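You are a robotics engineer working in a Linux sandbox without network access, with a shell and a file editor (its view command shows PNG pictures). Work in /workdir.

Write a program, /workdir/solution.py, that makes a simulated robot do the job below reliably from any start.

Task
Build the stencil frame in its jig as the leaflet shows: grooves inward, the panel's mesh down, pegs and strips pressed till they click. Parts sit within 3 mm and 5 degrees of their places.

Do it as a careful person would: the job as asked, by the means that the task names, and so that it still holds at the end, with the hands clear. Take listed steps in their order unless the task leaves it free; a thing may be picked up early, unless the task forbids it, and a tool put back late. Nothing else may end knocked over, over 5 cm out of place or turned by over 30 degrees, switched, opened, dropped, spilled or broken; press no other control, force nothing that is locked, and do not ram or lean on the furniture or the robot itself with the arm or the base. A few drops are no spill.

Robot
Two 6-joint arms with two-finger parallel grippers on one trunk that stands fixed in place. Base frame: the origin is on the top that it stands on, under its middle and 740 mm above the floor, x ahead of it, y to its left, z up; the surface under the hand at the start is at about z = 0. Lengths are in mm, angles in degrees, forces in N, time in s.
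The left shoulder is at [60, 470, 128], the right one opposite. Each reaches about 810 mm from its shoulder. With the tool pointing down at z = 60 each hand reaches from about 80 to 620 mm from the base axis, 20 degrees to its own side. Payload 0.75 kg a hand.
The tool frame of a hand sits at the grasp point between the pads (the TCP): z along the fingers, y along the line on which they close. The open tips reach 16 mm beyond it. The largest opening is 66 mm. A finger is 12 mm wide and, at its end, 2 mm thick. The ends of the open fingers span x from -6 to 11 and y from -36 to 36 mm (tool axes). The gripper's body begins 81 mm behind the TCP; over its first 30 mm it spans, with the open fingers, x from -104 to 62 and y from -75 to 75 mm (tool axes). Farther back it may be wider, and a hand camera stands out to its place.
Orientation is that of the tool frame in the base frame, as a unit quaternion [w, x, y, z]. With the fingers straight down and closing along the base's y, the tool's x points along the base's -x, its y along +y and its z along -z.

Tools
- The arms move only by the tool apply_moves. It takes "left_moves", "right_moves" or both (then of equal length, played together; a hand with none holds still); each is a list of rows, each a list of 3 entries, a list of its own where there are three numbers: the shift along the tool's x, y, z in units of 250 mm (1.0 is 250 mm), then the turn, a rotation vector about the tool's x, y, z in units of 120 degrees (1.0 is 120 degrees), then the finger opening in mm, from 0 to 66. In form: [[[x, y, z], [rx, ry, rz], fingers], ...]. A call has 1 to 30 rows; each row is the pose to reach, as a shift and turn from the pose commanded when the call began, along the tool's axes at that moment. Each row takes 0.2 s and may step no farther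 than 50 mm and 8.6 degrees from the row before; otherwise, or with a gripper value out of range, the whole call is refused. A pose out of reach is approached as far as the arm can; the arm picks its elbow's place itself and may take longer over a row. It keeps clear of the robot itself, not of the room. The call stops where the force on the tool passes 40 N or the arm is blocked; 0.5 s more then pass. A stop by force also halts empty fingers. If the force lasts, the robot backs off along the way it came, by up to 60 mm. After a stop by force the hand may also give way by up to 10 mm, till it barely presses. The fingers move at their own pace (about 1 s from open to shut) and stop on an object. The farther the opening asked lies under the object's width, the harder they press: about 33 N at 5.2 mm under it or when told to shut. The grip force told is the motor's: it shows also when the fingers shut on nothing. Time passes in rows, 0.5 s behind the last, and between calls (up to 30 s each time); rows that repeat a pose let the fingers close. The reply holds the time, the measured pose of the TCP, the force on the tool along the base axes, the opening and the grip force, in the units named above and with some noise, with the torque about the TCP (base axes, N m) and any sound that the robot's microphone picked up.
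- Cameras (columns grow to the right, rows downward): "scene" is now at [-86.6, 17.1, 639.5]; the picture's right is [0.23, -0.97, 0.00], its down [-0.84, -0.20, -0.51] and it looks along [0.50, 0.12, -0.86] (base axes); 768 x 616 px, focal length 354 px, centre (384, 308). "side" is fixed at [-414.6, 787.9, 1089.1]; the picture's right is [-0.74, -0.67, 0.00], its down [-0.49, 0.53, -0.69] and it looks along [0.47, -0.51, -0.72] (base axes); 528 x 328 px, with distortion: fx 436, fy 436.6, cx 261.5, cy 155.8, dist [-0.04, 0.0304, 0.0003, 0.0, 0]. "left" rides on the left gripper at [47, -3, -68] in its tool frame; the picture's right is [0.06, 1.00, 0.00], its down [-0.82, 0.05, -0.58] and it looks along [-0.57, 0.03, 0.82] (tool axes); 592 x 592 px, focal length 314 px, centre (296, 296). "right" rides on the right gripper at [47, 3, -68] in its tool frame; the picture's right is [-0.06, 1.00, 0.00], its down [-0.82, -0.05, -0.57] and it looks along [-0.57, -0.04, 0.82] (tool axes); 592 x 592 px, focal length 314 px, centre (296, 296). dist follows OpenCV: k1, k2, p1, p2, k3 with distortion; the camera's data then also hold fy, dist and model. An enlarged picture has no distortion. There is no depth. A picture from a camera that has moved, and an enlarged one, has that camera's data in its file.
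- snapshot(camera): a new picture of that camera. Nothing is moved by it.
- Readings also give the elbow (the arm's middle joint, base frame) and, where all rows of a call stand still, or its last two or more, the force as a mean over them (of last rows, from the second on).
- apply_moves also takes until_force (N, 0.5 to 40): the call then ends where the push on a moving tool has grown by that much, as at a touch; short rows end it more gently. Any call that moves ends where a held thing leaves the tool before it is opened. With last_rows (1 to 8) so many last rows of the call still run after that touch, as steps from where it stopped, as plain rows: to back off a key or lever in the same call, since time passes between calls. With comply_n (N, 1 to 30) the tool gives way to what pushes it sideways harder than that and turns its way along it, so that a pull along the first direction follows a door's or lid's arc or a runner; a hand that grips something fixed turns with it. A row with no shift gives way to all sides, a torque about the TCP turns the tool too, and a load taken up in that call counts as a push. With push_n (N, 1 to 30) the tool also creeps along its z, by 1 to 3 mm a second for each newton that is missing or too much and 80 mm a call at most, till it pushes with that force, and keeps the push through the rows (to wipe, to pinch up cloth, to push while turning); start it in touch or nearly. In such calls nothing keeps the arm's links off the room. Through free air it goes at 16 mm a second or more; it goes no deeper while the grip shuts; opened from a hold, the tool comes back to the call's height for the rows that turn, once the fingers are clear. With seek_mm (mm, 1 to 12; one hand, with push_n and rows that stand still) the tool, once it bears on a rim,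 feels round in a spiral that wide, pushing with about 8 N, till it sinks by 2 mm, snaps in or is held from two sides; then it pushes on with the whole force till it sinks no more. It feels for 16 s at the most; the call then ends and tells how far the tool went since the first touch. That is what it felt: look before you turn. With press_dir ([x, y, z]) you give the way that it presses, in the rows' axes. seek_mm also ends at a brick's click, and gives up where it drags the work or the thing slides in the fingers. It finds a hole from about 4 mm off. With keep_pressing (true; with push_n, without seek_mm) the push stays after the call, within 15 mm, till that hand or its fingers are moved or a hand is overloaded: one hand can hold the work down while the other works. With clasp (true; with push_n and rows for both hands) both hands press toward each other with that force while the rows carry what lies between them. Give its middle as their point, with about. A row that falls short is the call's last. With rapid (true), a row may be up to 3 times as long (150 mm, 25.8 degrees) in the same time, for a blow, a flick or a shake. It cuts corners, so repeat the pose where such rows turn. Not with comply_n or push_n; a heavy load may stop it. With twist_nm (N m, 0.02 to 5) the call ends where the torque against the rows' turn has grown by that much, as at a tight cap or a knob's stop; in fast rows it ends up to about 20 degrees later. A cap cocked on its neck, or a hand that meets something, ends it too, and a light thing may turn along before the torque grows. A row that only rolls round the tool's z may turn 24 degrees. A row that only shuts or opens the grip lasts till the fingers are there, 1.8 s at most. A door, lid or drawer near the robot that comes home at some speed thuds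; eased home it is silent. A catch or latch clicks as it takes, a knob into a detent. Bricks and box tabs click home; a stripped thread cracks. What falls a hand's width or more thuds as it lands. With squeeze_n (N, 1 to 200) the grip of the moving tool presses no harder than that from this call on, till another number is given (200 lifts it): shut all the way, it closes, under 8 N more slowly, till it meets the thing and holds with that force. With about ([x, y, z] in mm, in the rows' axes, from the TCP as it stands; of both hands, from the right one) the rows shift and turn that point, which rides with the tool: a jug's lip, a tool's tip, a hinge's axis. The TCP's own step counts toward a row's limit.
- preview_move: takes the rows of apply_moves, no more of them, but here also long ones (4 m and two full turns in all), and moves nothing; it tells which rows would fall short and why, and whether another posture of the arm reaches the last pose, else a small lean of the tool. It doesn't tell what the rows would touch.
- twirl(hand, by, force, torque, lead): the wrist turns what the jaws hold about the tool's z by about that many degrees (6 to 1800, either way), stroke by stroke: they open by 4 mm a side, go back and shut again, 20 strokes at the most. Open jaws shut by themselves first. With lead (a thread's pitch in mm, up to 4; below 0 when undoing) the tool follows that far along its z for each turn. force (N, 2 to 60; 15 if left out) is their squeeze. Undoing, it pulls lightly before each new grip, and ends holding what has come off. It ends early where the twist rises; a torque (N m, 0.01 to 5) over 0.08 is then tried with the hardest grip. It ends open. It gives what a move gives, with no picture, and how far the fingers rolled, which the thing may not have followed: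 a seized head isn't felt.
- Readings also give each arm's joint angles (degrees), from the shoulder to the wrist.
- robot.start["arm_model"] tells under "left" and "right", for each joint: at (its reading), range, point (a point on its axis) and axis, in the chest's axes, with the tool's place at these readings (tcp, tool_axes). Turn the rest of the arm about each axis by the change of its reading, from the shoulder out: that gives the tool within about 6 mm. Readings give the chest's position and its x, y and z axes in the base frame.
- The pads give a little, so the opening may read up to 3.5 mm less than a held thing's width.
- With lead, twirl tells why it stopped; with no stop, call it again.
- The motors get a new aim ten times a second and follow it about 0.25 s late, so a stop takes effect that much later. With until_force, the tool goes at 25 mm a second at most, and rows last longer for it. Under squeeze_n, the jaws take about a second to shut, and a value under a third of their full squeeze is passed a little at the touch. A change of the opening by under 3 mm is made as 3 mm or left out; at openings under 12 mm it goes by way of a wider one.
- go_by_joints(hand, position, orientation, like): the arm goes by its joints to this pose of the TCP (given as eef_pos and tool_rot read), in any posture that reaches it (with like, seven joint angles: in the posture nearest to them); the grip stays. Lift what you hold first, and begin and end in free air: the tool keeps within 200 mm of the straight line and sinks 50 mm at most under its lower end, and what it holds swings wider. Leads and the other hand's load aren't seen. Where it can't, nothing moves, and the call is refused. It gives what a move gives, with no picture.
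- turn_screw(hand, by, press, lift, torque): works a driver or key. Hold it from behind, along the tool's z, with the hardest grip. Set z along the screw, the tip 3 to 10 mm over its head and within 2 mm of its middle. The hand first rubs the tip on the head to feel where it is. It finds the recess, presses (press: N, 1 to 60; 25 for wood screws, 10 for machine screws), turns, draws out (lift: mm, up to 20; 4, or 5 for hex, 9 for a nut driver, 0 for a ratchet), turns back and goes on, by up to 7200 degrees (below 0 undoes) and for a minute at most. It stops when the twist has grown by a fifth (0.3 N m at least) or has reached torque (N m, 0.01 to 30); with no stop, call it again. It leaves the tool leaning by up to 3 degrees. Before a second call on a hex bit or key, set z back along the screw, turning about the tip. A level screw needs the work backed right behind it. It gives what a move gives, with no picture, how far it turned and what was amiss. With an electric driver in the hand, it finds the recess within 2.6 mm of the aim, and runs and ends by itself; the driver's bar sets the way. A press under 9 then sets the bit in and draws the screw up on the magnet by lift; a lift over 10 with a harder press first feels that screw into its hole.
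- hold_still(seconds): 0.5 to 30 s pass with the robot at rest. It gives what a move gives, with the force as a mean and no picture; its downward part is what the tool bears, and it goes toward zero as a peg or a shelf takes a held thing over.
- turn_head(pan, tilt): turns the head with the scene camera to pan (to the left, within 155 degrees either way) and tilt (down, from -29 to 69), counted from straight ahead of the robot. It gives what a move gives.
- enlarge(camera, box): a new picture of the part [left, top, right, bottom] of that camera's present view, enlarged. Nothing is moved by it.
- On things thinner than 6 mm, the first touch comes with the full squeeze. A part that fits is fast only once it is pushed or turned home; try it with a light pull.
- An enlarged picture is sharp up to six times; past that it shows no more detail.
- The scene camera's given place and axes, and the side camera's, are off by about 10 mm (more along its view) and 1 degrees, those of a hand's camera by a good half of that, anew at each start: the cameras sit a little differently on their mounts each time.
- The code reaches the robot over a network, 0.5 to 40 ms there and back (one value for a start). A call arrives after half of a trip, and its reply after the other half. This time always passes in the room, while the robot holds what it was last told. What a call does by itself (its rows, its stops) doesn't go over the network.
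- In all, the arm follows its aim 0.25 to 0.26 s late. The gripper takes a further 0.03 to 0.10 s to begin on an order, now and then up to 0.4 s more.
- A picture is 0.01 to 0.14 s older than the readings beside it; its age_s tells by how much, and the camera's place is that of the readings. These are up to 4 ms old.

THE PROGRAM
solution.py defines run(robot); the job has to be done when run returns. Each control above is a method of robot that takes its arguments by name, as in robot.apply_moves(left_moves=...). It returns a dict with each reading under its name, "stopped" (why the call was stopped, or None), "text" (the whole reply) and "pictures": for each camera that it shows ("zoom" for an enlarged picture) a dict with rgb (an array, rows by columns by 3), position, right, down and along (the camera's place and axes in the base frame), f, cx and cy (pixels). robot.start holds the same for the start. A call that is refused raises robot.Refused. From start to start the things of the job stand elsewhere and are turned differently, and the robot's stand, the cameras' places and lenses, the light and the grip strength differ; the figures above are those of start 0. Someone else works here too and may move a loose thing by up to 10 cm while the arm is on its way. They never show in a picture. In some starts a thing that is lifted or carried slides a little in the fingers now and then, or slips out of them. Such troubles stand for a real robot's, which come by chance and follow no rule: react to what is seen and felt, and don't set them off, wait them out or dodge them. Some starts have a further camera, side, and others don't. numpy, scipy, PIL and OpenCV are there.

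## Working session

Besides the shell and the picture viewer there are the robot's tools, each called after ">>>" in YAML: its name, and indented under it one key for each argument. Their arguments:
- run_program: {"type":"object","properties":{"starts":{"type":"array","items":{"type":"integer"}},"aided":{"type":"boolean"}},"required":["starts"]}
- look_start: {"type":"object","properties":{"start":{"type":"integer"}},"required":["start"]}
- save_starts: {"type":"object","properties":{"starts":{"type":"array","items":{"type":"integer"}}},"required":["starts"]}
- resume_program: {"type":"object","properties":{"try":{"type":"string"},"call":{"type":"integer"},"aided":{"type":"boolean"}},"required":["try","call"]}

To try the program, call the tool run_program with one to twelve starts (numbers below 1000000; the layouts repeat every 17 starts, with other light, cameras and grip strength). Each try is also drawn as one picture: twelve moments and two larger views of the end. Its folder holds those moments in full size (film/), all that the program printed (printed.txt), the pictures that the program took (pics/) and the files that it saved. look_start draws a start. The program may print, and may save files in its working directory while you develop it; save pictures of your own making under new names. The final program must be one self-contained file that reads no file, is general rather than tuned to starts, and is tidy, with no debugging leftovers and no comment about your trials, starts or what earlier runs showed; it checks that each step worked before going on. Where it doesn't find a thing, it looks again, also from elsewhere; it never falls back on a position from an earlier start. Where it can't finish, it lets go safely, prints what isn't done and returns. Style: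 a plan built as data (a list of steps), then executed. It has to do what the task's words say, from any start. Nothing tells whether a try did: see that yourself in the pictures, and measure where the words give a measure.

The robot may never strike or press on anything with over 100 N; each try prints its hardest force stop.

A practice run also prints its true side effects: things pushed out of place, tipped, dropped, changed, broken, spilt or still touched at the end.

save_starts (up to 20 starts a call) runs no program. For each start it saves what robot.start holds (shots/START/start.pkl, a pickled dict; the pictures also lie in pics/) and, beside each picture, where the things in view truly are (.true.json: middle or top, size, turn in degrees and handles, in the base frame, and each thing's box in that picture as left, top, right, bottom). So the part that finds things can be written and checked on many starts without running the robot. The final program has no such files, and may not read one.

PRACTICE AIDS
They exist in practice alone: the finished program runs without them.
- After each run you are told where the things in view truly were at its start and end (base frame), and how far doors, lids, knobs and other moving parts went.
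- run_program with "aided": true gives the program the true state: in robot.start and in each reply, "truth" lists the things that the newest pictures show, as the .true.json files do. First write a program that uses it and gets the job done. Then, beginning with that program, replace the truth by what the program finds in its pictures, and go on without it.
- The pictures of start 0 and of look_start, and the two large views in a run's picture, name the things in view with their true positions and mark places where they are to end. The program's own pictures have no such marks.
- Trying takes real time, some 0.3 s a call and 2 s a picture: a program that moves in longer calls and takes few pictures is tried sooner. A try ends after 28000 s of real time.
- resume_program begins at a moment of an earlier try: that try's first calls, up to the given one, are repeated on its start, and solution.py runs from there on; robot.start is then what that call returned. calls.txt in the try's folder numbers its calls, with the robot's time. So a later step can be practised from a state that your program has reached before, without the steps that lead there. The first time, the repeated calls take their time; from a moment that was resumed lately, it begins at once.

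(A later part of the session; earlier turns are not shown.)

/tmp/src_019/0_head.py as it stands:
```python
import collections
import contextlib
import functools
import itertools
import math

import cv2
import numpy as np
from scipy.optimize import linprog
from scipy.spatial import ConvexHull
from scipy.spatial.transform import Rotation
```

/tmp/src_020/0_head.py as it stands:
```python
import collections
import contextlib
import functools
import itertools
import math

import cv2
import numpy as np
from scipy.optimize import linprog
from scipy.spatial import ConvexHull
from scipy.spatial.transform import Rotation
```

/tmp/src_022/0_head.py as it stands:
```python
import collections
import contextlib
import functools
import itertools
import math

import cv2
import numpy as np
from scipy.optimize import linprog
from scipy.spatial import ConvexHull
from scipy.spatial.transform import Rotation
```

```bash
cd /workdir && wc -l src/*.py dev/*.py exp/*.py && cat dev/build.py && cat exp/log.py
```

```text
    11 src/0_head.py
    88 src/a_math.py
   117 src/b_shape.py
   100 src/c_parts.py
   209 src/d_fit.py
   101 src/e_arm.py
    68 src/f_terrain.py
   201 src/g_hand.py
   106 src/h_survey.py
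   252 src/i_find.py
   148 src/j_room.py
   197 src/k_grasp.py
   284 src/l_cell.py
   109 src/m_plan.py
   162 src/n_watch.py
   352 src/o_skill.py
    81 src/p_job.py
    32 dev/armdata.py
    26 dev/armfit.py
    25 dev/armfit2.py
    17 dev/barpos.py
    29 dev/body.py
     7 dev/build.py
     6 dev/calls.py
    11 dev/chains.py
    26 dev/drift.py
    72 dev/dry.py
    11 dev/fits.py
     2 dev/geom.py
    94 dev/geomfit.py
    61 dev/kin0.py
    25 dev/load.py
    10 dev/mkcells.py
    20 dev/play.py
     8 dev/plot.py
    46 dev/rdry.py
    32 dev/replay.py
    15 dev/routes.py
    11 dev/sheet.py
    22 dev/shorts.py
    18 dev/stats.py
    26 dev/stiff.py
     4 dev/sub.py
    16 dev/t_cal.py
    25 dev/t_plan.py
    18 dev/t_slid.py
    32 dev/t_survey.py
    26 exp/body.py
    22 exp/e1.py
    10 exp/e2.py
    45 exp/log.py
    21 exp/servo.py
    18 exp/steps.py
  3475 total
import glob,sys
extra=sys.argv[1:]
head=open('/workdir/src/0_head.py').read()
body=[open(f).read().strip('\n') for f in sorted(glob.glob('/workdir/src/*.py'))[1:]]
txt=head.strip('\n')+'\n\n\n'+'\n\n\n'.join(body)+'\n'
for e in extra: txt+='\n\n'+open(e).read()
open('/workdir/solution.py','w').write(txt); print(len(txt.splitlines()),'lines')
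import pickle as _pickle, time as _time, traceback as _traceback
np.set_printoptions(precision=2, suppress=True, linewidth=190)
_OUT = [None]
def say(*a):
    if _OUT[0] is None: _OUT[0] = open('out.txt', 'w')
    print(*[round(float(x), 2) if isinstance(x, (float, np.floating)) else x for x in a], file=_OUT[0], flush=True)
class _Logged:
    def __init__(s, r):
        s.r = r; s.start = r.start; s.Refused = r.Refused; s.n = 0; s.f = open('calls.pkl', 'wb'); s.clock = 0; s.put('start', {}, r.start)
    def put(s, name, kw, rep):
        if isinstance(rep, dict):
            s.clock = rep.get('clock', s.clock)
            rep = dict(rep, pictures={k: dict(p, rgb=cv2.imencode('.png', p['rgb'])[1] if name == 'start' else None) for k, p in (rep.get('pictures') or {}).items()})
        _pickle.dump((name, kw, rep), s.f); s.f.flush()
    def __getattr__(s, name):
        def call(**kw):
            try: rep = getattr(s.r, name)(**kw)
            except s.Refused as e: s.put(name, kw, str(e)); say('REFUSED', name, e); raise
            s.n += 1; s.put(name, kw, rep)
            if rep.get('stopped'): say('  STOP', s.n, rep['stopped'][:95])
            if rep.get('heard'): say('  HEARD', s.n, rep['heard'])
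            return rep
        return call
ROBOT = [None]
def _wrap(f):
    def run(robot):
        ROBOT[0] = r = _Logged(robot); t = _time.time()
        try: f(r)
        except BaseException: say(_traceback.format_exc())
        say('END calls', r.n, 'clock', r.clock, 'wall', _time.time() - t, 'cpu', _time.process_time())
    return run
_SHOWN = [0]
def show(traces):
    _SHOWN[0] += 1; ims = []
    for v in dict.fromkeys(t.view for t in traces):
        im = (255 * (v.rgb / 255.) ** .7).astype(np.uint8)
        for t in traces:
            if t.count and t.view is v:
                for p, q in zip(t.pixel, t.match(np.zeros(t.count), .3)[2]): cv2.circle(im, tuple((p * 16).round().astype(int).tolist()), 14, (0, 255, 0) if q > .3 else (255, 0, 0), -1, cv2.LINE_AA, 4)
        ims.append(cv2.resize(im, (592 * im.shape[1] // im.shape[0], 592)))
    cv2.imwrite(f'fit{_SHOWN[0]:03d}.jpg', np.hstack(ims)[..., ::-1])
    return f'#{_SHOWN[0]}@{ROBOT[0].n}'
def blame(e):
    return [(f.name, f.lineno) for f in _traceback.extract_tb(e.__traceback__)[1:]] if isinstance(e, Trouble) else _traceback.format_exc()
run = _wrap(run)
```

```bash
cd /workdir && cat src/o_skill.py src/p_job.py
```

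```text
# ---------------------------------------------------------------- picking, passing, seating and pressing

ENTRY = {'long bar': 9, 'short bar': 10, 'peg': 18, 'panel': 15, 'strip': 9}     # height over its place at which a part goes in
SLACK = {'long bar': (0.7, 0.7, 1.5, 0.8, 0.8, 0.35), 'short bar': (0.5, 0.5, 1.5, 0.7, 0.7, 0.4),
         'peg': (0.6, 0.6, 1.8, 2.5, 2.5, 8), 'panel': (0.6, 0.6, 1.8, 0.9, 0.9, 0.35), 'strip': (0.5, 0.5, 1.6, 1.5, 1.5, 0.8)}
REACHING = (1.0, 1.0, 1.0, 2.5, 2.5, 2.5)
LAYING = (0.33, 0.33, 1.0, 0.6, 0.6, 0.16)
AROUND = [(0, 0), (0, 0), (0, 0), (0.6, 0.6), (-0.6, -0.6), (0.6, -0.6), (-0.6, 0.6), (0, 0)]
NUDGES = {**dict.fromkeys(KIT, AROUND),     # where a part is tried, along and across its place; a short bar clear of the shoulders
          'short bar': [(along, -2.2) for along in (0, 0, 0.7, -0.7, 1.3, -1.3, 0.3, -0.3)]}
AHEAD = (0, 0.7)        # a peg is left so far beyond its place: pressing draws it toward the robot
FORCES = (5, 9, 13, 17, 21, 25, 29, 33)


def reach_for(hand, goal, kind):
    """Brings the open fingers round a part, along their length."""
    if hand.slide(goal @ back(18), 15):
        hand.settle(goal @ back(18), PINCH, np.multiply(REACHING, (1.3, 1.3, 3, 1, 1, 1)), 3)
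    left = hand.settle(goal, PINCH, REACHING, 6) if hand.sure and hand.slide(goal, 7, 1) else math.inf
    say('    reach', left, gap(goal @ pose(at=PINCH), hand.tool @ pose(at=PINCH)))
    if left > (3 if kind in SMALL else 5):
        raise Trouble('something is in the way of the fingers')


def close_on(hand, part, hold):
    hand.set_fingers(0, 2)
    say('    close', hold.width, hand.opening, hand.reply[hand.name + '_grasp_force'])
    if not max(hold.width - 5, 1) < hand.opening < hold.width + 3:
        hand.set_fingers(hold.opening)
        raise Trouble(f'the fingers missed a {part.kind}')
    hand.held, hand.width = part, hand.opening


def centred(hand, at, hold):
    """The grip on a part that was at a pose, once the pads have drawn it into line between them."""
    step = gap(ORIGIN, inverse(at @ hold.grip @ pose(at=PINCH)) @ hand.tool @ pose(at=PINCH)) * (1, 0, 1, 0, 1, 0)
    return hold.grip @ pose(at=PINCH) @ nudged(ORIGIN, step) @ pose(at=-PINCH)


def wring_out(hand, middle):
    """Draws a standing peg out of its seat, turning it to and fro: it may sit so tight that it would lift the board."""
    start, risen = hand.tool, 0

    def turned(angles, heights):
        return hand.arm.joints(np.array([pose(rot_z(a), middle + h * UP) @ pose(at=-middle) @ start for a, h in zip(angles, heights)]))

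    def limit(angles):
        postures = turned(angles, 0 * angles + 8)
        fine = (joint_room(postures) > 1) & (np.abs(np.diff(np.vstack([hand.q, postures]), axis=0)).max(1) < 25)
        return np.r_[0, angles][np.cumprod(fine).sum()]

    ends = [0] + [limit(np.arange(5, 61, 5) * way) for way in (-1, 1)] * 6
    for first, last in zip(ends, ends[1:]):
        steps = np.linspace(0, 1, abs(last - first) // 7 + 2)[1:]
        hand.follow(turned(first + steps * (last - first), risen + steps * 2))
        risen = min(risen + 2, hand.tool[2, 3] - start[2, 3] + 3)
        say('    wring', last, risen, hand.tool[2, 3] - start[2, 3], hand.reply[hand.name + '_ft_force'], hand.opening)
        if risen > 13:
            break
    hand.follow(turned(np.linspace(last, 0, 10), np.linspace(risen, risen + 3, 10)))


def pick_up(cell, part, onward):
    """Takes a loose part and lifts it. Gives the hand that holds it."""
    for _ in range(4):
        hold = plan_pick(cell, part, onward)
        hand = hold.hand
        cell.park(cell.other(hand))
        hand.asked = float(hold.opening)
        cell.travel(hand, hand.arm.joints(hold.at @ hold.grip @ back(STAND_BACK)), 3)
        before = [at for at, _ in attitudes(cell, part)]
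        watch_lying(cell, hand, part)
        now = [at for at, _ in attitudes(cell, part)]
        if len(now) == len(before):
            at = now[np.argmin([norm(b - hold.at) for b in before])]
            costs, openings = standing(hand, np.array([at @ hold.grip]), np.array([hold.width]), cell.room(part), LEEWAY)
            if np.isfinite(costs[0]) and norm(gap(at, hold.at) / (6, 6, 6, 10, 10, 10)) < 1:
                break
    else:
        raise Trouble(f'a {part.kind} cannot be made out')
    hand.asked = float(openings[0])
    reach_for(hand, shifted(at @ hold.grip, shortfall(cell.room(part), at @ hold.grip, hold.width, hand.asked) * UP), part.kind)
    grip, as_it_lay = centred(hand, at, hold), inverse(part.pose) @ hand.tool
    close_on(hand, part, hold)
    hand.grip = grip
    if part.kind == 'peg' and part.pose[2, 2] > 0.95 and cell.room(part).wider(7).clearance(carry(part.pose, [(0, 0, -15)])) < -3:
        wring_out(hand, part.pose[:3, 3])
    hand.slide(shifted(hand.tool, 30 * UP), 10, 2)
    watch_held(cell, hand, grips=[as_it_lay] if part.kind == 'strip' else [])
    return hand


def hand_over(cell, giver, hold):
    """Passes a part to the other hand, unless a close look shows that the two grips don't go together."""
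    part, taker = giver.held, hold.hand
    cell.park(taker)
    cell.travel(giver, giver.arm.joints(hold.at @ giver.grip))
    taker.asked = float(hold.opening)
    cell.travel(taker, taker.arm.joints(giver.tool @ inverse(giver.grip) @ hold.grip @ back(STAND_BACK)), 3)
    at = watch_held(cell, giver, taker)[taker] @ part.pose
    if not np.isfinite(passing(giver.grip, giver.width, hold.grip[None], [hold.width], 1.0)[0]):
        return
    try:
        reach_for(taker, at @ hold.grip, part.kind)
        grip = centred(taker, at, hold)
        close_on(taker, part, hold)
    except Trouble as trouble:
        print(f'passing a {part.kind}: {trouble}')
        taker.draw_back(2)
        watch_held(cell, giver, taker)
        return
    taker.grip, giver.held = grip, None
    giver.set_fingers(giver.width + TAKING_ROOM + 2, 1)
    giver.draw_back(2)
    watch_held(cell, taker, giver)


def set_down(cell, hand):
    """Lays the part in a hand on a bare spot of the table."""
    tool, opening = resting_place(cell, hand)
    say('  set down', hand.held.kind, (tool @ inverse(hand.grip))[:3, 3], (tool @ inverse(hand.grip))[2, :3])
    cell.park(cell.other(hand))
    cell.travel(hand, hand.arm.joints(shifted(tool, 35 * UP)))
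    hand.slide(tool, 6, 1)
    let_go(hand, opening)


def let_go(hand, opening):
    hand.held.pose, hand.held = hand.tool @ inverse(hand.grip), None
    hand.set_fingers(opening, 1)
    hand.draw_back(3)


def height_over(hand, place):
    """How far the part in a hand is above a place."""
    return (hand.tool @ inverse(hand.grip))[2, 3] - place[2, 3]


def foot_of(hand):
    """The middle of the held part's underside, in the tool's axes."""
    return carry(inverse(hand.grip), hand.held.shape.low * Z)


def enter(hand, place):
    """Lines a part up just over its place and lowers it gently. Gives how deep it went in; -inf if it was blocked."""
    kind, foot = hand.held.kind, foot_of(hand)
    q = hand.arm.joints(shifted(place, (ENTRY[kind] - 0.5) * UP) @ hand.grip)
    down = np.array([0, -1 / hand.arm.slopes(q, foot)[2, 1], 0, 0, 0, 0])      # the shoulder alone lowers it most exactly
    hover = hand.arm.tool(q - 3.5 * down)
    hand.slide(hover, 6)
    left = hand.settle(hover, foot, SLACK[kind]) if hand.sure else math.inf
    say('    hover', left, gap(hover @ pose(at=foot), hand.tool @ pose(at=foot)))
    if not np.isfinite(left):
        hand.sure = False
        return -math.inf
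    hand.ease(down * (height_over(hand, place) - ENTRY[kind] + 5), 4)
    say('    enter', height_over(hand, place) - ENTRY[kind], gap(place, hand.tool @ inverse(hand.grip)), carry(hand.tool, foot)[:2] - place[:2, 3])
    return ENTRY[kind] - height_over(hand, place)


def push_in(hand, place, height):
    """Pushes a peg or a strip in, down to a height over its place. Tells whether it went."""
    foot = foot_of(hand)
    lowest = place[2, 3] + hand.held.shape.low[2] + height + 1
    tool = shifted(place, min(height_over(hand, place), 8) * UP) @ hand.grip
    return carry(hand.tool, foot)[2] < lowest or hand.bear_down(tool, foot, FORCES[:4], lowest, 3) < lowest or hand.clicked


def pin(hand, hole, place, height):
    """Takes a peg from the upper bar's hole on into the lower one's, and draws both bars into line with it."""
    foot, over = foot_of(hand), shifted(hole, 11.5 * UP) @ hand.grip
    hand.slide(over, 3)
    left = hand.settle(over, foot, SLACK['peg'], 5)
    say('    lower', left, gap(over @ pose(at=foot), hand.tool @ pose(at=foot)))
    if height_over(hand, hole) > 14.2 or not push_in(hand, hole, height):
        return False
    say('    pinned', gap(place, hand.tool @ inverse(hand.grip))[:3])
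    hand.settle(shifted(place, np.r_[AHEAD, height_over(hand, place)]) @ hand.grip, foot, SLACK['peg'], 4)
    say('    drawn', gap(place, hand.tool @ inverse(hand.grip))[:3])
    return True


def seat(cell, hand, index, turned, opening):
    """Puts the part in a hand into a place and lets it go; keeps it if it has turned too far in the fingers for that."""
    part, kind, room = hand.held, hand.held.kind, cell.room()
    over = shifted(place_of(cell, kind, index) @ turned, (ENTRY[kind] + 7) * UP)
    cell.park(cell.other(hand))
    cell.travel(hand, hand.arm.joints(shifted(over, 18 * UP) @ hand.grip))
    hand.slide(over @ hand.grip, 10, 3)
    watchers, hand.clicked = stand_by(cell, hand, over[:3, 3] + (part.shape.low[2] - 1) * UP), False

    def aim():
        """Looks. Gives the place as the hand has to be sent to it: by the bars, by the long bars alone, and by the jig."""
        frame = watch_held(cell, *watchers, zoom=2 if kind in SMALL else 1)[hand]
        return frame @ [place_of(cell, kind, index), place_of(cell, kind, index, BARS[:1]), PLACES[kind][index]] @ turned

    def level_in(place):
        """Whether all of the part has gone in; one end may hang on the rim while the other turns in the fingers."""
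        say('    level', off_place(part.shape, hand.tool @ inverse(hand.grip), place)[1] - LET_GO[kind])
        return off_place(part.shape, hand.tool @ inverse(hand.grip), place)[1] < LET_GO[kind] + 4.5

    def lay(place, height):
        hand.slide(shifted(place, (height + 0.7) * UP) @ hand.grip, 4, 3)
        place = aim()[0]
        if not level_in(place):
            return False
        left = hand.settle(shifted(place, height * UP) @ hand.grip, foot_of(hand), np.multiply(LAYING, 2 if kind == 'panel' else 1), 14)
        say('    lay', left, gap(shifted(place, height * UP), hand.tool @ inverse(hand.grip)), height)
        return True

    for nudge in NUDGES[kind] @ PLACES[kind][index][:3, :2].T:
        place, lower, proper = aim()
        lowest = shifted(place, LET_GO[kind] * UP) @ hand.grip
        if not np.isfinite(standing(hand, lowest[None], np.array([hand.width]), room, 2 * LEEWAY)[0][0]):
            say('    TURNED')
            return
        height = LET_GO[kind] + shortfall(room, lowest, hand.width, opening)
        depth = enter(hand, shifted(place, nudge))
        blocked = not hand.sure
        if kind == 'peg':
            went = depth > 2.5 and pin(hand, shifted(lower, nudge), proper, height)
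        elif kind == 'strip':
            went = depth > 0.5 and push_in(hand, shifted(place, nudge), height) and (hand.clicked or level_in(aim()[0]))
        else:
            went = depth > min(2.5, ENTRY[kind] - height - 1) and lay(place, height)
        if went:
            break
        hand.slide(shifted(hand.tool, -height_over(hand, over) * UP), 5, 3)
        if blocked:
            raise Trouble(f'something is in the way of a {kind}')
        hand.make_sure()
    else:
        raise Trouble(f'a {kind} will not go in')
    left_at = LET_GO[kind] if kind in SMALL and not hand.clicked else 0
    part.place, part.home = index, hand.clicked and kind in SMALL
    try:
        let_go(hand, opening)
    finally:
        part.pose = shifted((PLACES[kind][index] if kind == 'peg' else place_of(cell, kind, index)) @ turned, left_at * UP)
    if kind not in SMALL:
        check_seated(cell, part, part.pose, watchers)


def check_seated(cell, part, place, watchers):
    """Counts a bar or the panel as loose again unless it lies flat and well enough for what follows."""
    watch_seated(cell, part, watchers)
    aside, height = off_place(part.shape, part.pose, place)
    say('    seated', aside, height, gap(place, part.pose))
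    if height > (3.5 if part.kind == 'panel' else 2.5) or aside > (3.5 if part.kind == 'panel' else 1.2 + 0.3 * part.tries):
        part.tries += 1
        cell.unseat(part)
    else:
        part.pose = nudged(place, gap(place, part.pose) * (1, 1, 0, 0, 0, 1))


def bring(cell, part):
    """Takes a part that is in a hand to a free place, from hand to hand if need be."""
    for _ in range(6):
        hand = next(h for h in cell.hands if h.held)
        room, turns = cell.room(), alike(part.kind)
        ways = seating(cell, part.kind, hand, turns @ hand.grip, np.full(len(turns), hand.width), room, LEEWAY)
        cost, index, k = min(((costs.min(), index, costs.argmin()) for index, (costs, _) in ways.items()), default=(np.inf, 0, 0))
        start = Hold(hand, hand.grip, hand.width, None, None)
        keeping = cost - (8 if part.kind == 'panel' else 2)     # a part that is passed on may slip, the panel above all
        total, holds = chain_of_holds(part.kind, [(0, keeping, start)], finishing(cell, part.kind, room), cell.hands, room)
        say('  plan', hand.name, cost, total, index, holds and [(h.hand.name, float(h.width), round(angle_between(h.grip[:3, 2], -UP))) for h in holds])
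        if holds is None:
            break
        if len(holds) > 1:
            hand_over(cell, hand, holds[1])
        else:
            seat(cell, hand, index, turns[k], ways[index][1][k])
            if not hand.held:
                return
    raise Trouble(f'a {part.kind} cannot be brought to its place')


def fit_part(cell, kind):
    """Fetches a part of a kind and seats it, or else clears away one that is in the way."""
    if not cell.loose(kind):
        seated = len(cell.seated(kind))
        cell.survey(cell.head_view())
        if not cell.loose(kind) and len(cell.seated(kind)) == seated:
            cell.look_around(kind)
        if not cell.loose(kind):
            return
    part = next_part(cell, kind)
    origin = part.pose[:3, 3]
    try:
        hand = pick_up(cell, part, part.kind == kind)
    except Trouble:
        cell.mishaps.append(origin)
        raise
    if part.kind == kind:
        bring(cell, part)
    else:
        set_down(cell, hand)


def pressing_pose(cell, point, noise):
    """The hand, and the pose of its tool, that can best press down on a point with shut fingers."""
    tools = np.array([pose(turn(rot_z(way) @ X * lean) @ rot_z(yaw) @ DOWN) for yaw in range(0, 360, 30)
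                      for lean in range(0, 41, 10) for way in range(0, 360 if lean else 1, 30)])
    ends = carry(tools, [(x, y, 16) for x in (-1.45, 8.45) for y in (-2.1, 2.1)])
    lowest = ends[..., 2] < ends[..., 2].min(1, keepdims=True) + 0.4
    tools = shifted(tools, point - (ends * lowest[..., None]).sum(1) / lowest.sum(1, keepdims=True))
    room, ways = cell.room(), []
    for hand in cell.hands:
        costs = standing(hand, shifted(tools, 9 * UP), np.zeros(len(tools)), room)[0] + 8 * (1 + tools[:, 2, 2])
        costs += np.nan_to_num(np.abs(hand.arm.joints(tools) - hand.q).max(1)) / 100 + cell.rng.uniform(0, noise)
        ways.append((costs.min(), hand, tools[costs.argmin()]))
    cost, hand, tool = min(ways, key=lambda way: way[0])
    if not np.isfinite(cost):
        raise Trouble('neither hand can press there')
    return hand, tool


def press_part(cell, kind):
    """Presses a peg or a strip down till it clicks."""
    part = next(p for p in cell.seated(kind) if not p.home)
    along = (0, 14, -14)[part.tries % 3] * (kind == 'strip')
    top = carry(part.pose, (along, 0, part.shape.high[2]))
    home = PLACES[kind][part.place][2, 3] + part.shape.high[2]
    hand, tool = pressing_pose(cell, top, 3 * part.tries)
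    tip = carry(inverse(tool), top)
    cell.park(cell.other(hand))
    hand.asked, hand.clicked = 0.0, False
    cell.travel(hand, hand.arm.joints(shifted(tool, 25 * UP)))
    hand.slide(shifted(tool, 4 * UP), 10)
    hand.settle(shifted(tool, 4 * UP), tip, (1, 1, 2, 4, 4, 8), 4)
    proud = hand.bear_down(tool, tip, FORCES, home - 4, 6) - home
    say('    pressed', hand.clicked, proud)
    part.tries += 1
    part.home = hand.clicked or part.tries > 2 and -1 < proud < (2 if kind == 'strip' else 1.3)
    if part.home:
        part.pose = shifted(part.pose, (home - top[2]) * UP)
    hand.slide(shifted(hand.tool, 25 * UP), 12)
    if not part.home:
        look_again(cell, hand, part)
        raise Trouble(f'a {kind} has not clicked')


def look_again(cell, hand, part):
    """Finds out what has become of a part that did not click. After three tries it is to come out again."""
    hand.set_fingers(WIDE, 4)
    cell.parts.remove(part)
    cell.mishaps.append(part.pose[:3, 3])
    watch_seated(cell, part, [hand])
    part.place = None
    cell.take_in(part)
    if part.tries > 2:
        part.place, part.tries = None, 0
# ---------------------------------------------------------------- the job

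Step = collections.namedtuple('Step', 'name action done')
PATIENCE = 9        # how often a step is begun before the job is given up


def free_hands(cell):
    """After a trouble: empties both hands and takes them out of the way."""
    for hand in cell.hands:
        part, hand.held, hand.learnt = hand.held, None, np.zeros((2, 6))
        if part:
            hand.set_fingers(0, 4)
            if hand.opening > 2:
                hand.held, hand.width = part, hand.opening
            else:
                cell.parts.remove(part)
                cell.mishaps.append(hand.tool[:3, 3] * (1, 1, 0))
    for hand in sorted(cell.hands, key=lambda h: h.held is not None):
        if hand.held:
            with contextlib.suppress(Trouble):
                watch_held(cell, hand)
            set_down(cell, hand)
        elif cell.room().for_travel(hand, hand.q[None], cell.beside(hand)).min() < 15:
            hand.draw_back()
        cell.park(hand)


def inspect(cell):
    """With both hands clear, looks whether everything is still in its place; the pegs hardly show from the head."""
    view = cell.head_view()
    for part in cell.parts:
        if part.kind != 'peg' and not cell.still_there(part, view):
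            print(f'A {part.kind} cannot be made out in its place.')
    cell.inspected = True


def build_plan(cell):
    """The steps in the leaflet's order, each with the test of whether it is done."""
    plan = [Step('find the jig and the parts', cell.find_jig, lambda: cell.base is not None)]
    plan += [Step(f'calibrate the {hand.name} arm', functools.partial(cell.calibrate, hand), lambda h=hand: h in cell.calibrated)
             for hand in cell.hands]
    for kind, count in KIT.items():
        for number in range(1, count + 1):
            plan.append(Step(f'seat {kind} {number}', functools.partial(fit_part, cell, kind),
                             lambda k=kind, n=number: len(cell.seated(k)) >= n))
            if kind in SMALL:
                plan.append(Step(f'press {kind} {number} till it clicks', functools.partial(press_part, cell, kind),
                                 lambda k=kind, n=number: sum(p.home for p in cell.seated(k)) >= n))
    return plan + [Step('clear the hands and look the frame over', functools.partial(inspect, cell), lambda: cell.inspected)]


def execute(cell, plan):
    """Always does the first step that isn't done; after a trouble it first frees the hands and looks again."""
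    begun, troubled = collections.Counter(), False
    while (step := next((s for s in plan if not s.done()), None)) and begun[step] < PATIENCE:
        try:
            if troubled:
                free_hands(cell)
                cell.survey(cell.head_view())
                troubled = False
            else:
                say('STEP', step.name, cell.robot.n, cell.robot.clock)
                begun[step] += 1
                step.action()
        except Exception as trouble:
            print(f'{step.name}: {trouble}')
            say('TROUBLE', step.name, trouble, cell.robot.n, blame(trouble))
            begun[step] += troubled
            troubled = cell.base is not None


def run(robot):
    cell = Cell(robot)
    plan = build_plan(cell)
    execute(cell, plan)
    undone = [step.name for step in plan if not step.done()]
    for _ in range(3 if undone and cell.base is not None else 0):
        with contextlib.suppress(Trouble, robot.Refused):
            free_hands(cell)
            break
    print('Not done: ' + '; '.join(undone) if undone else 'The frame is built.')
```

```bash
cd /workdir && cat dev/dry.py && export OMP_NUM_THREADS=1 && (time timeout 500 python3 dev/dry.py -f 0 3 5 6 14 2>&1 | tail -30)
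```

```text
"""Dry run: ideal arms, blank pictures, vision returns its guess."""
import sys; sys.path.insert(0,'/workdir/dev')
import load, traceback
from load import *
G=load._G
L=pickle.load(open('/workdir/dev/layouts.pkl','rb')); start0=pickle.load(open('/workdir/shots/0/start.pkl','rb'))
V='-v' in sys.argv
G['say']=lambda *a: print(*[round(float(x),2) if isinstance(x,(float,np.floating)) else x for x in a]) if V else None
G['show']=lambda t:''
class Fake:
    Refused=RuntimeError
    def __init__(s):
        s.start=start0; s.n=0; s.rows=0; s.pics=0; s.arms={'left':Arm(1),'right':Arm(-1)}; s.open={'left':66,'right':66}; s.width={'left':0,'right':0}; s.cmd={}; s.q={}
    def reply(s):
        r={'stopped':None,'text':'','sound':''}
        for h in s.cell.hands:
            t=h.nominal.tool(s.q[h.name]); n=h.name
            r.update({n+'_joint angles':np.insert(s.q[n]*h.signs,2,0),n+'_eef_pos':t[:3,3],n+'_tool_rot':np.roll(Rotation.from_matrix(t[:3,:3]).as_quat(),1),n+'_grip_width':s.open[n],n+'_grasp_force':0,n+'_ft_force':0})
        return r
    def move(s,n,t):
        h=s.cell.hands[n=='right']; c=h.nominal.joints(t); assert np.isfinite(c).all(),'unreachable'
        s.cmd[n]=t; lo,hi=c+h.trail(c,1),c+h.trail(c,-1); s.q[n]=np.clip(s.q[n],lo,hi)
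    def go_by_joints(s,hand,position,orientation,like): s.move(hand,pose(Rotation.from_quat(np.roll(orientation,-1)).as_matrix(),position)); s.n+=1; return s.reply()
    def apply_moves(s,**k):
        s.n+=1
        for key,rows in k.items():
            n=key[:-6]; c=last=s.cmd[n]; s.rows+=len(rows)
            for a,b,o in rows:
                t=c@pose(turn(np.array(b)*120),np.array(a)*250); d=gap(last,t); assert norm(d[:3])<50 and norm(d[3:])<8.6 and type(o) is float; last=t; s.move(n,t)
                if o>s.width[n]: s.width[n]=0
                s.open[n]=max(o,s.width[n])
        return s.reply()
    def snapshot(s,camera,box=None):
        s.pics+=1; h=s.cell.hands[camera=='right']; t=h.nominal.tool(s.q[camera])@h.nominal.mount
        return {'pictures':{'zoom' if box else camera:dict(rgb=np.zeros((592,592,3),np.uint8),f=314*(2 if box else 1),cx=296,cy=296,position=t[:3,3],right=t[:3,0],down=t[:3,1],along=t[:3,2])}}
    enlarge=snapshot
def fake(s):
    r=Fake(); r.clock=0; c=r.cell=Cell(r); base=c.base=true_base(s); c.calibrated=c.hands
    c.stand(base,ORIGIN,ORIGIN)
    for h in c.hands: h.q=r.q[h.name]=c.parked(h)
    for h in c.hands: h.anchor(c.parked(h))
    c.parts=[Part(k,a) for k,a in L[s]]; return c,r
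G['blame']=lambda e:[(f.name,f.lineno) for f in traceback.extract_tb(e.__traceback__)[1:]] if isinstance(e,Trouble) else traceback.format_exc()
G['say']=lambda *a: print(*[round(float(x),2) if isinstance(x,(float,np.floating)) else x for x in a]) if V or a[0] in('TROUBLE','    NO HELPER') else None
Cell.head_view=lambda c:[c.park(h) for h in c.hands]
G['search']=lambda *a:[]
Cell.still_there=lambda *a:True
Cell.survey=lambda *a:None
_bear=Hand.bear_down
def bear(h,*a):
    z=_bear(h,*a); h.clicked=h.held is None; return z
Hand.bear_down=bear
G['support']=lambda *a:.9
G['rated']=lambda kind,guess,*a,**k: Part(kind,guess,.9,100)
if '-f' in sys.argv:
    Look.fit=lambda s,guess,pivot,doubt,reach,held:(.9,False,guess,[v.camera for v in s.views],[b.pose for b in s.bars])
    G['fit_pose']=lambda *a:(0,0)
Cell.sight=lambda *a:True
_close=G['close_on']
def close_on(hand,part,hold): hand.robot.width[hand.name]=hold.width; _close(hand,part,hold)
G['close_on']=close_on
if __name__=='__main__':
  for s in [int(a) for a in sys.argv[1:] if a[0]!='-'] or range(17):
    c,r=fake(s); t0=time.time()
    if '-d' in sys.argv:
        _bring=G.setdefault('_bring',G['bring']); seen=set()
        def flaky(cell,part):
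            if id(part) not in seen: seen.add(id(part)); raise Trouble('test')
            _bring(cell,part)
        G['bring']=flaky
    plan=build_plan(c); execute(c,plan); print([p.name for p in plan if not p.done()],end=' ')
    print(s,'calls',r.n,'rows',r.rows,'pics',r.pics,'cpu',round(time.time()-t0),flush=True)
[] 0 calls 408 rows 3506 pics 116 cpu 20
[] 3 calls 378 rows 3190 pics 112 cpu 19
[] 5 calls 369 rows 2975 pics 104 cpu 15
[] 6 calls 379 rows 3125 pics 108 cpu 20
[] 14 calls 392 rows 3180 pics 116 cpu 18
real	1m32.689s
user	1m31.473s
sys	0m1.047s
```

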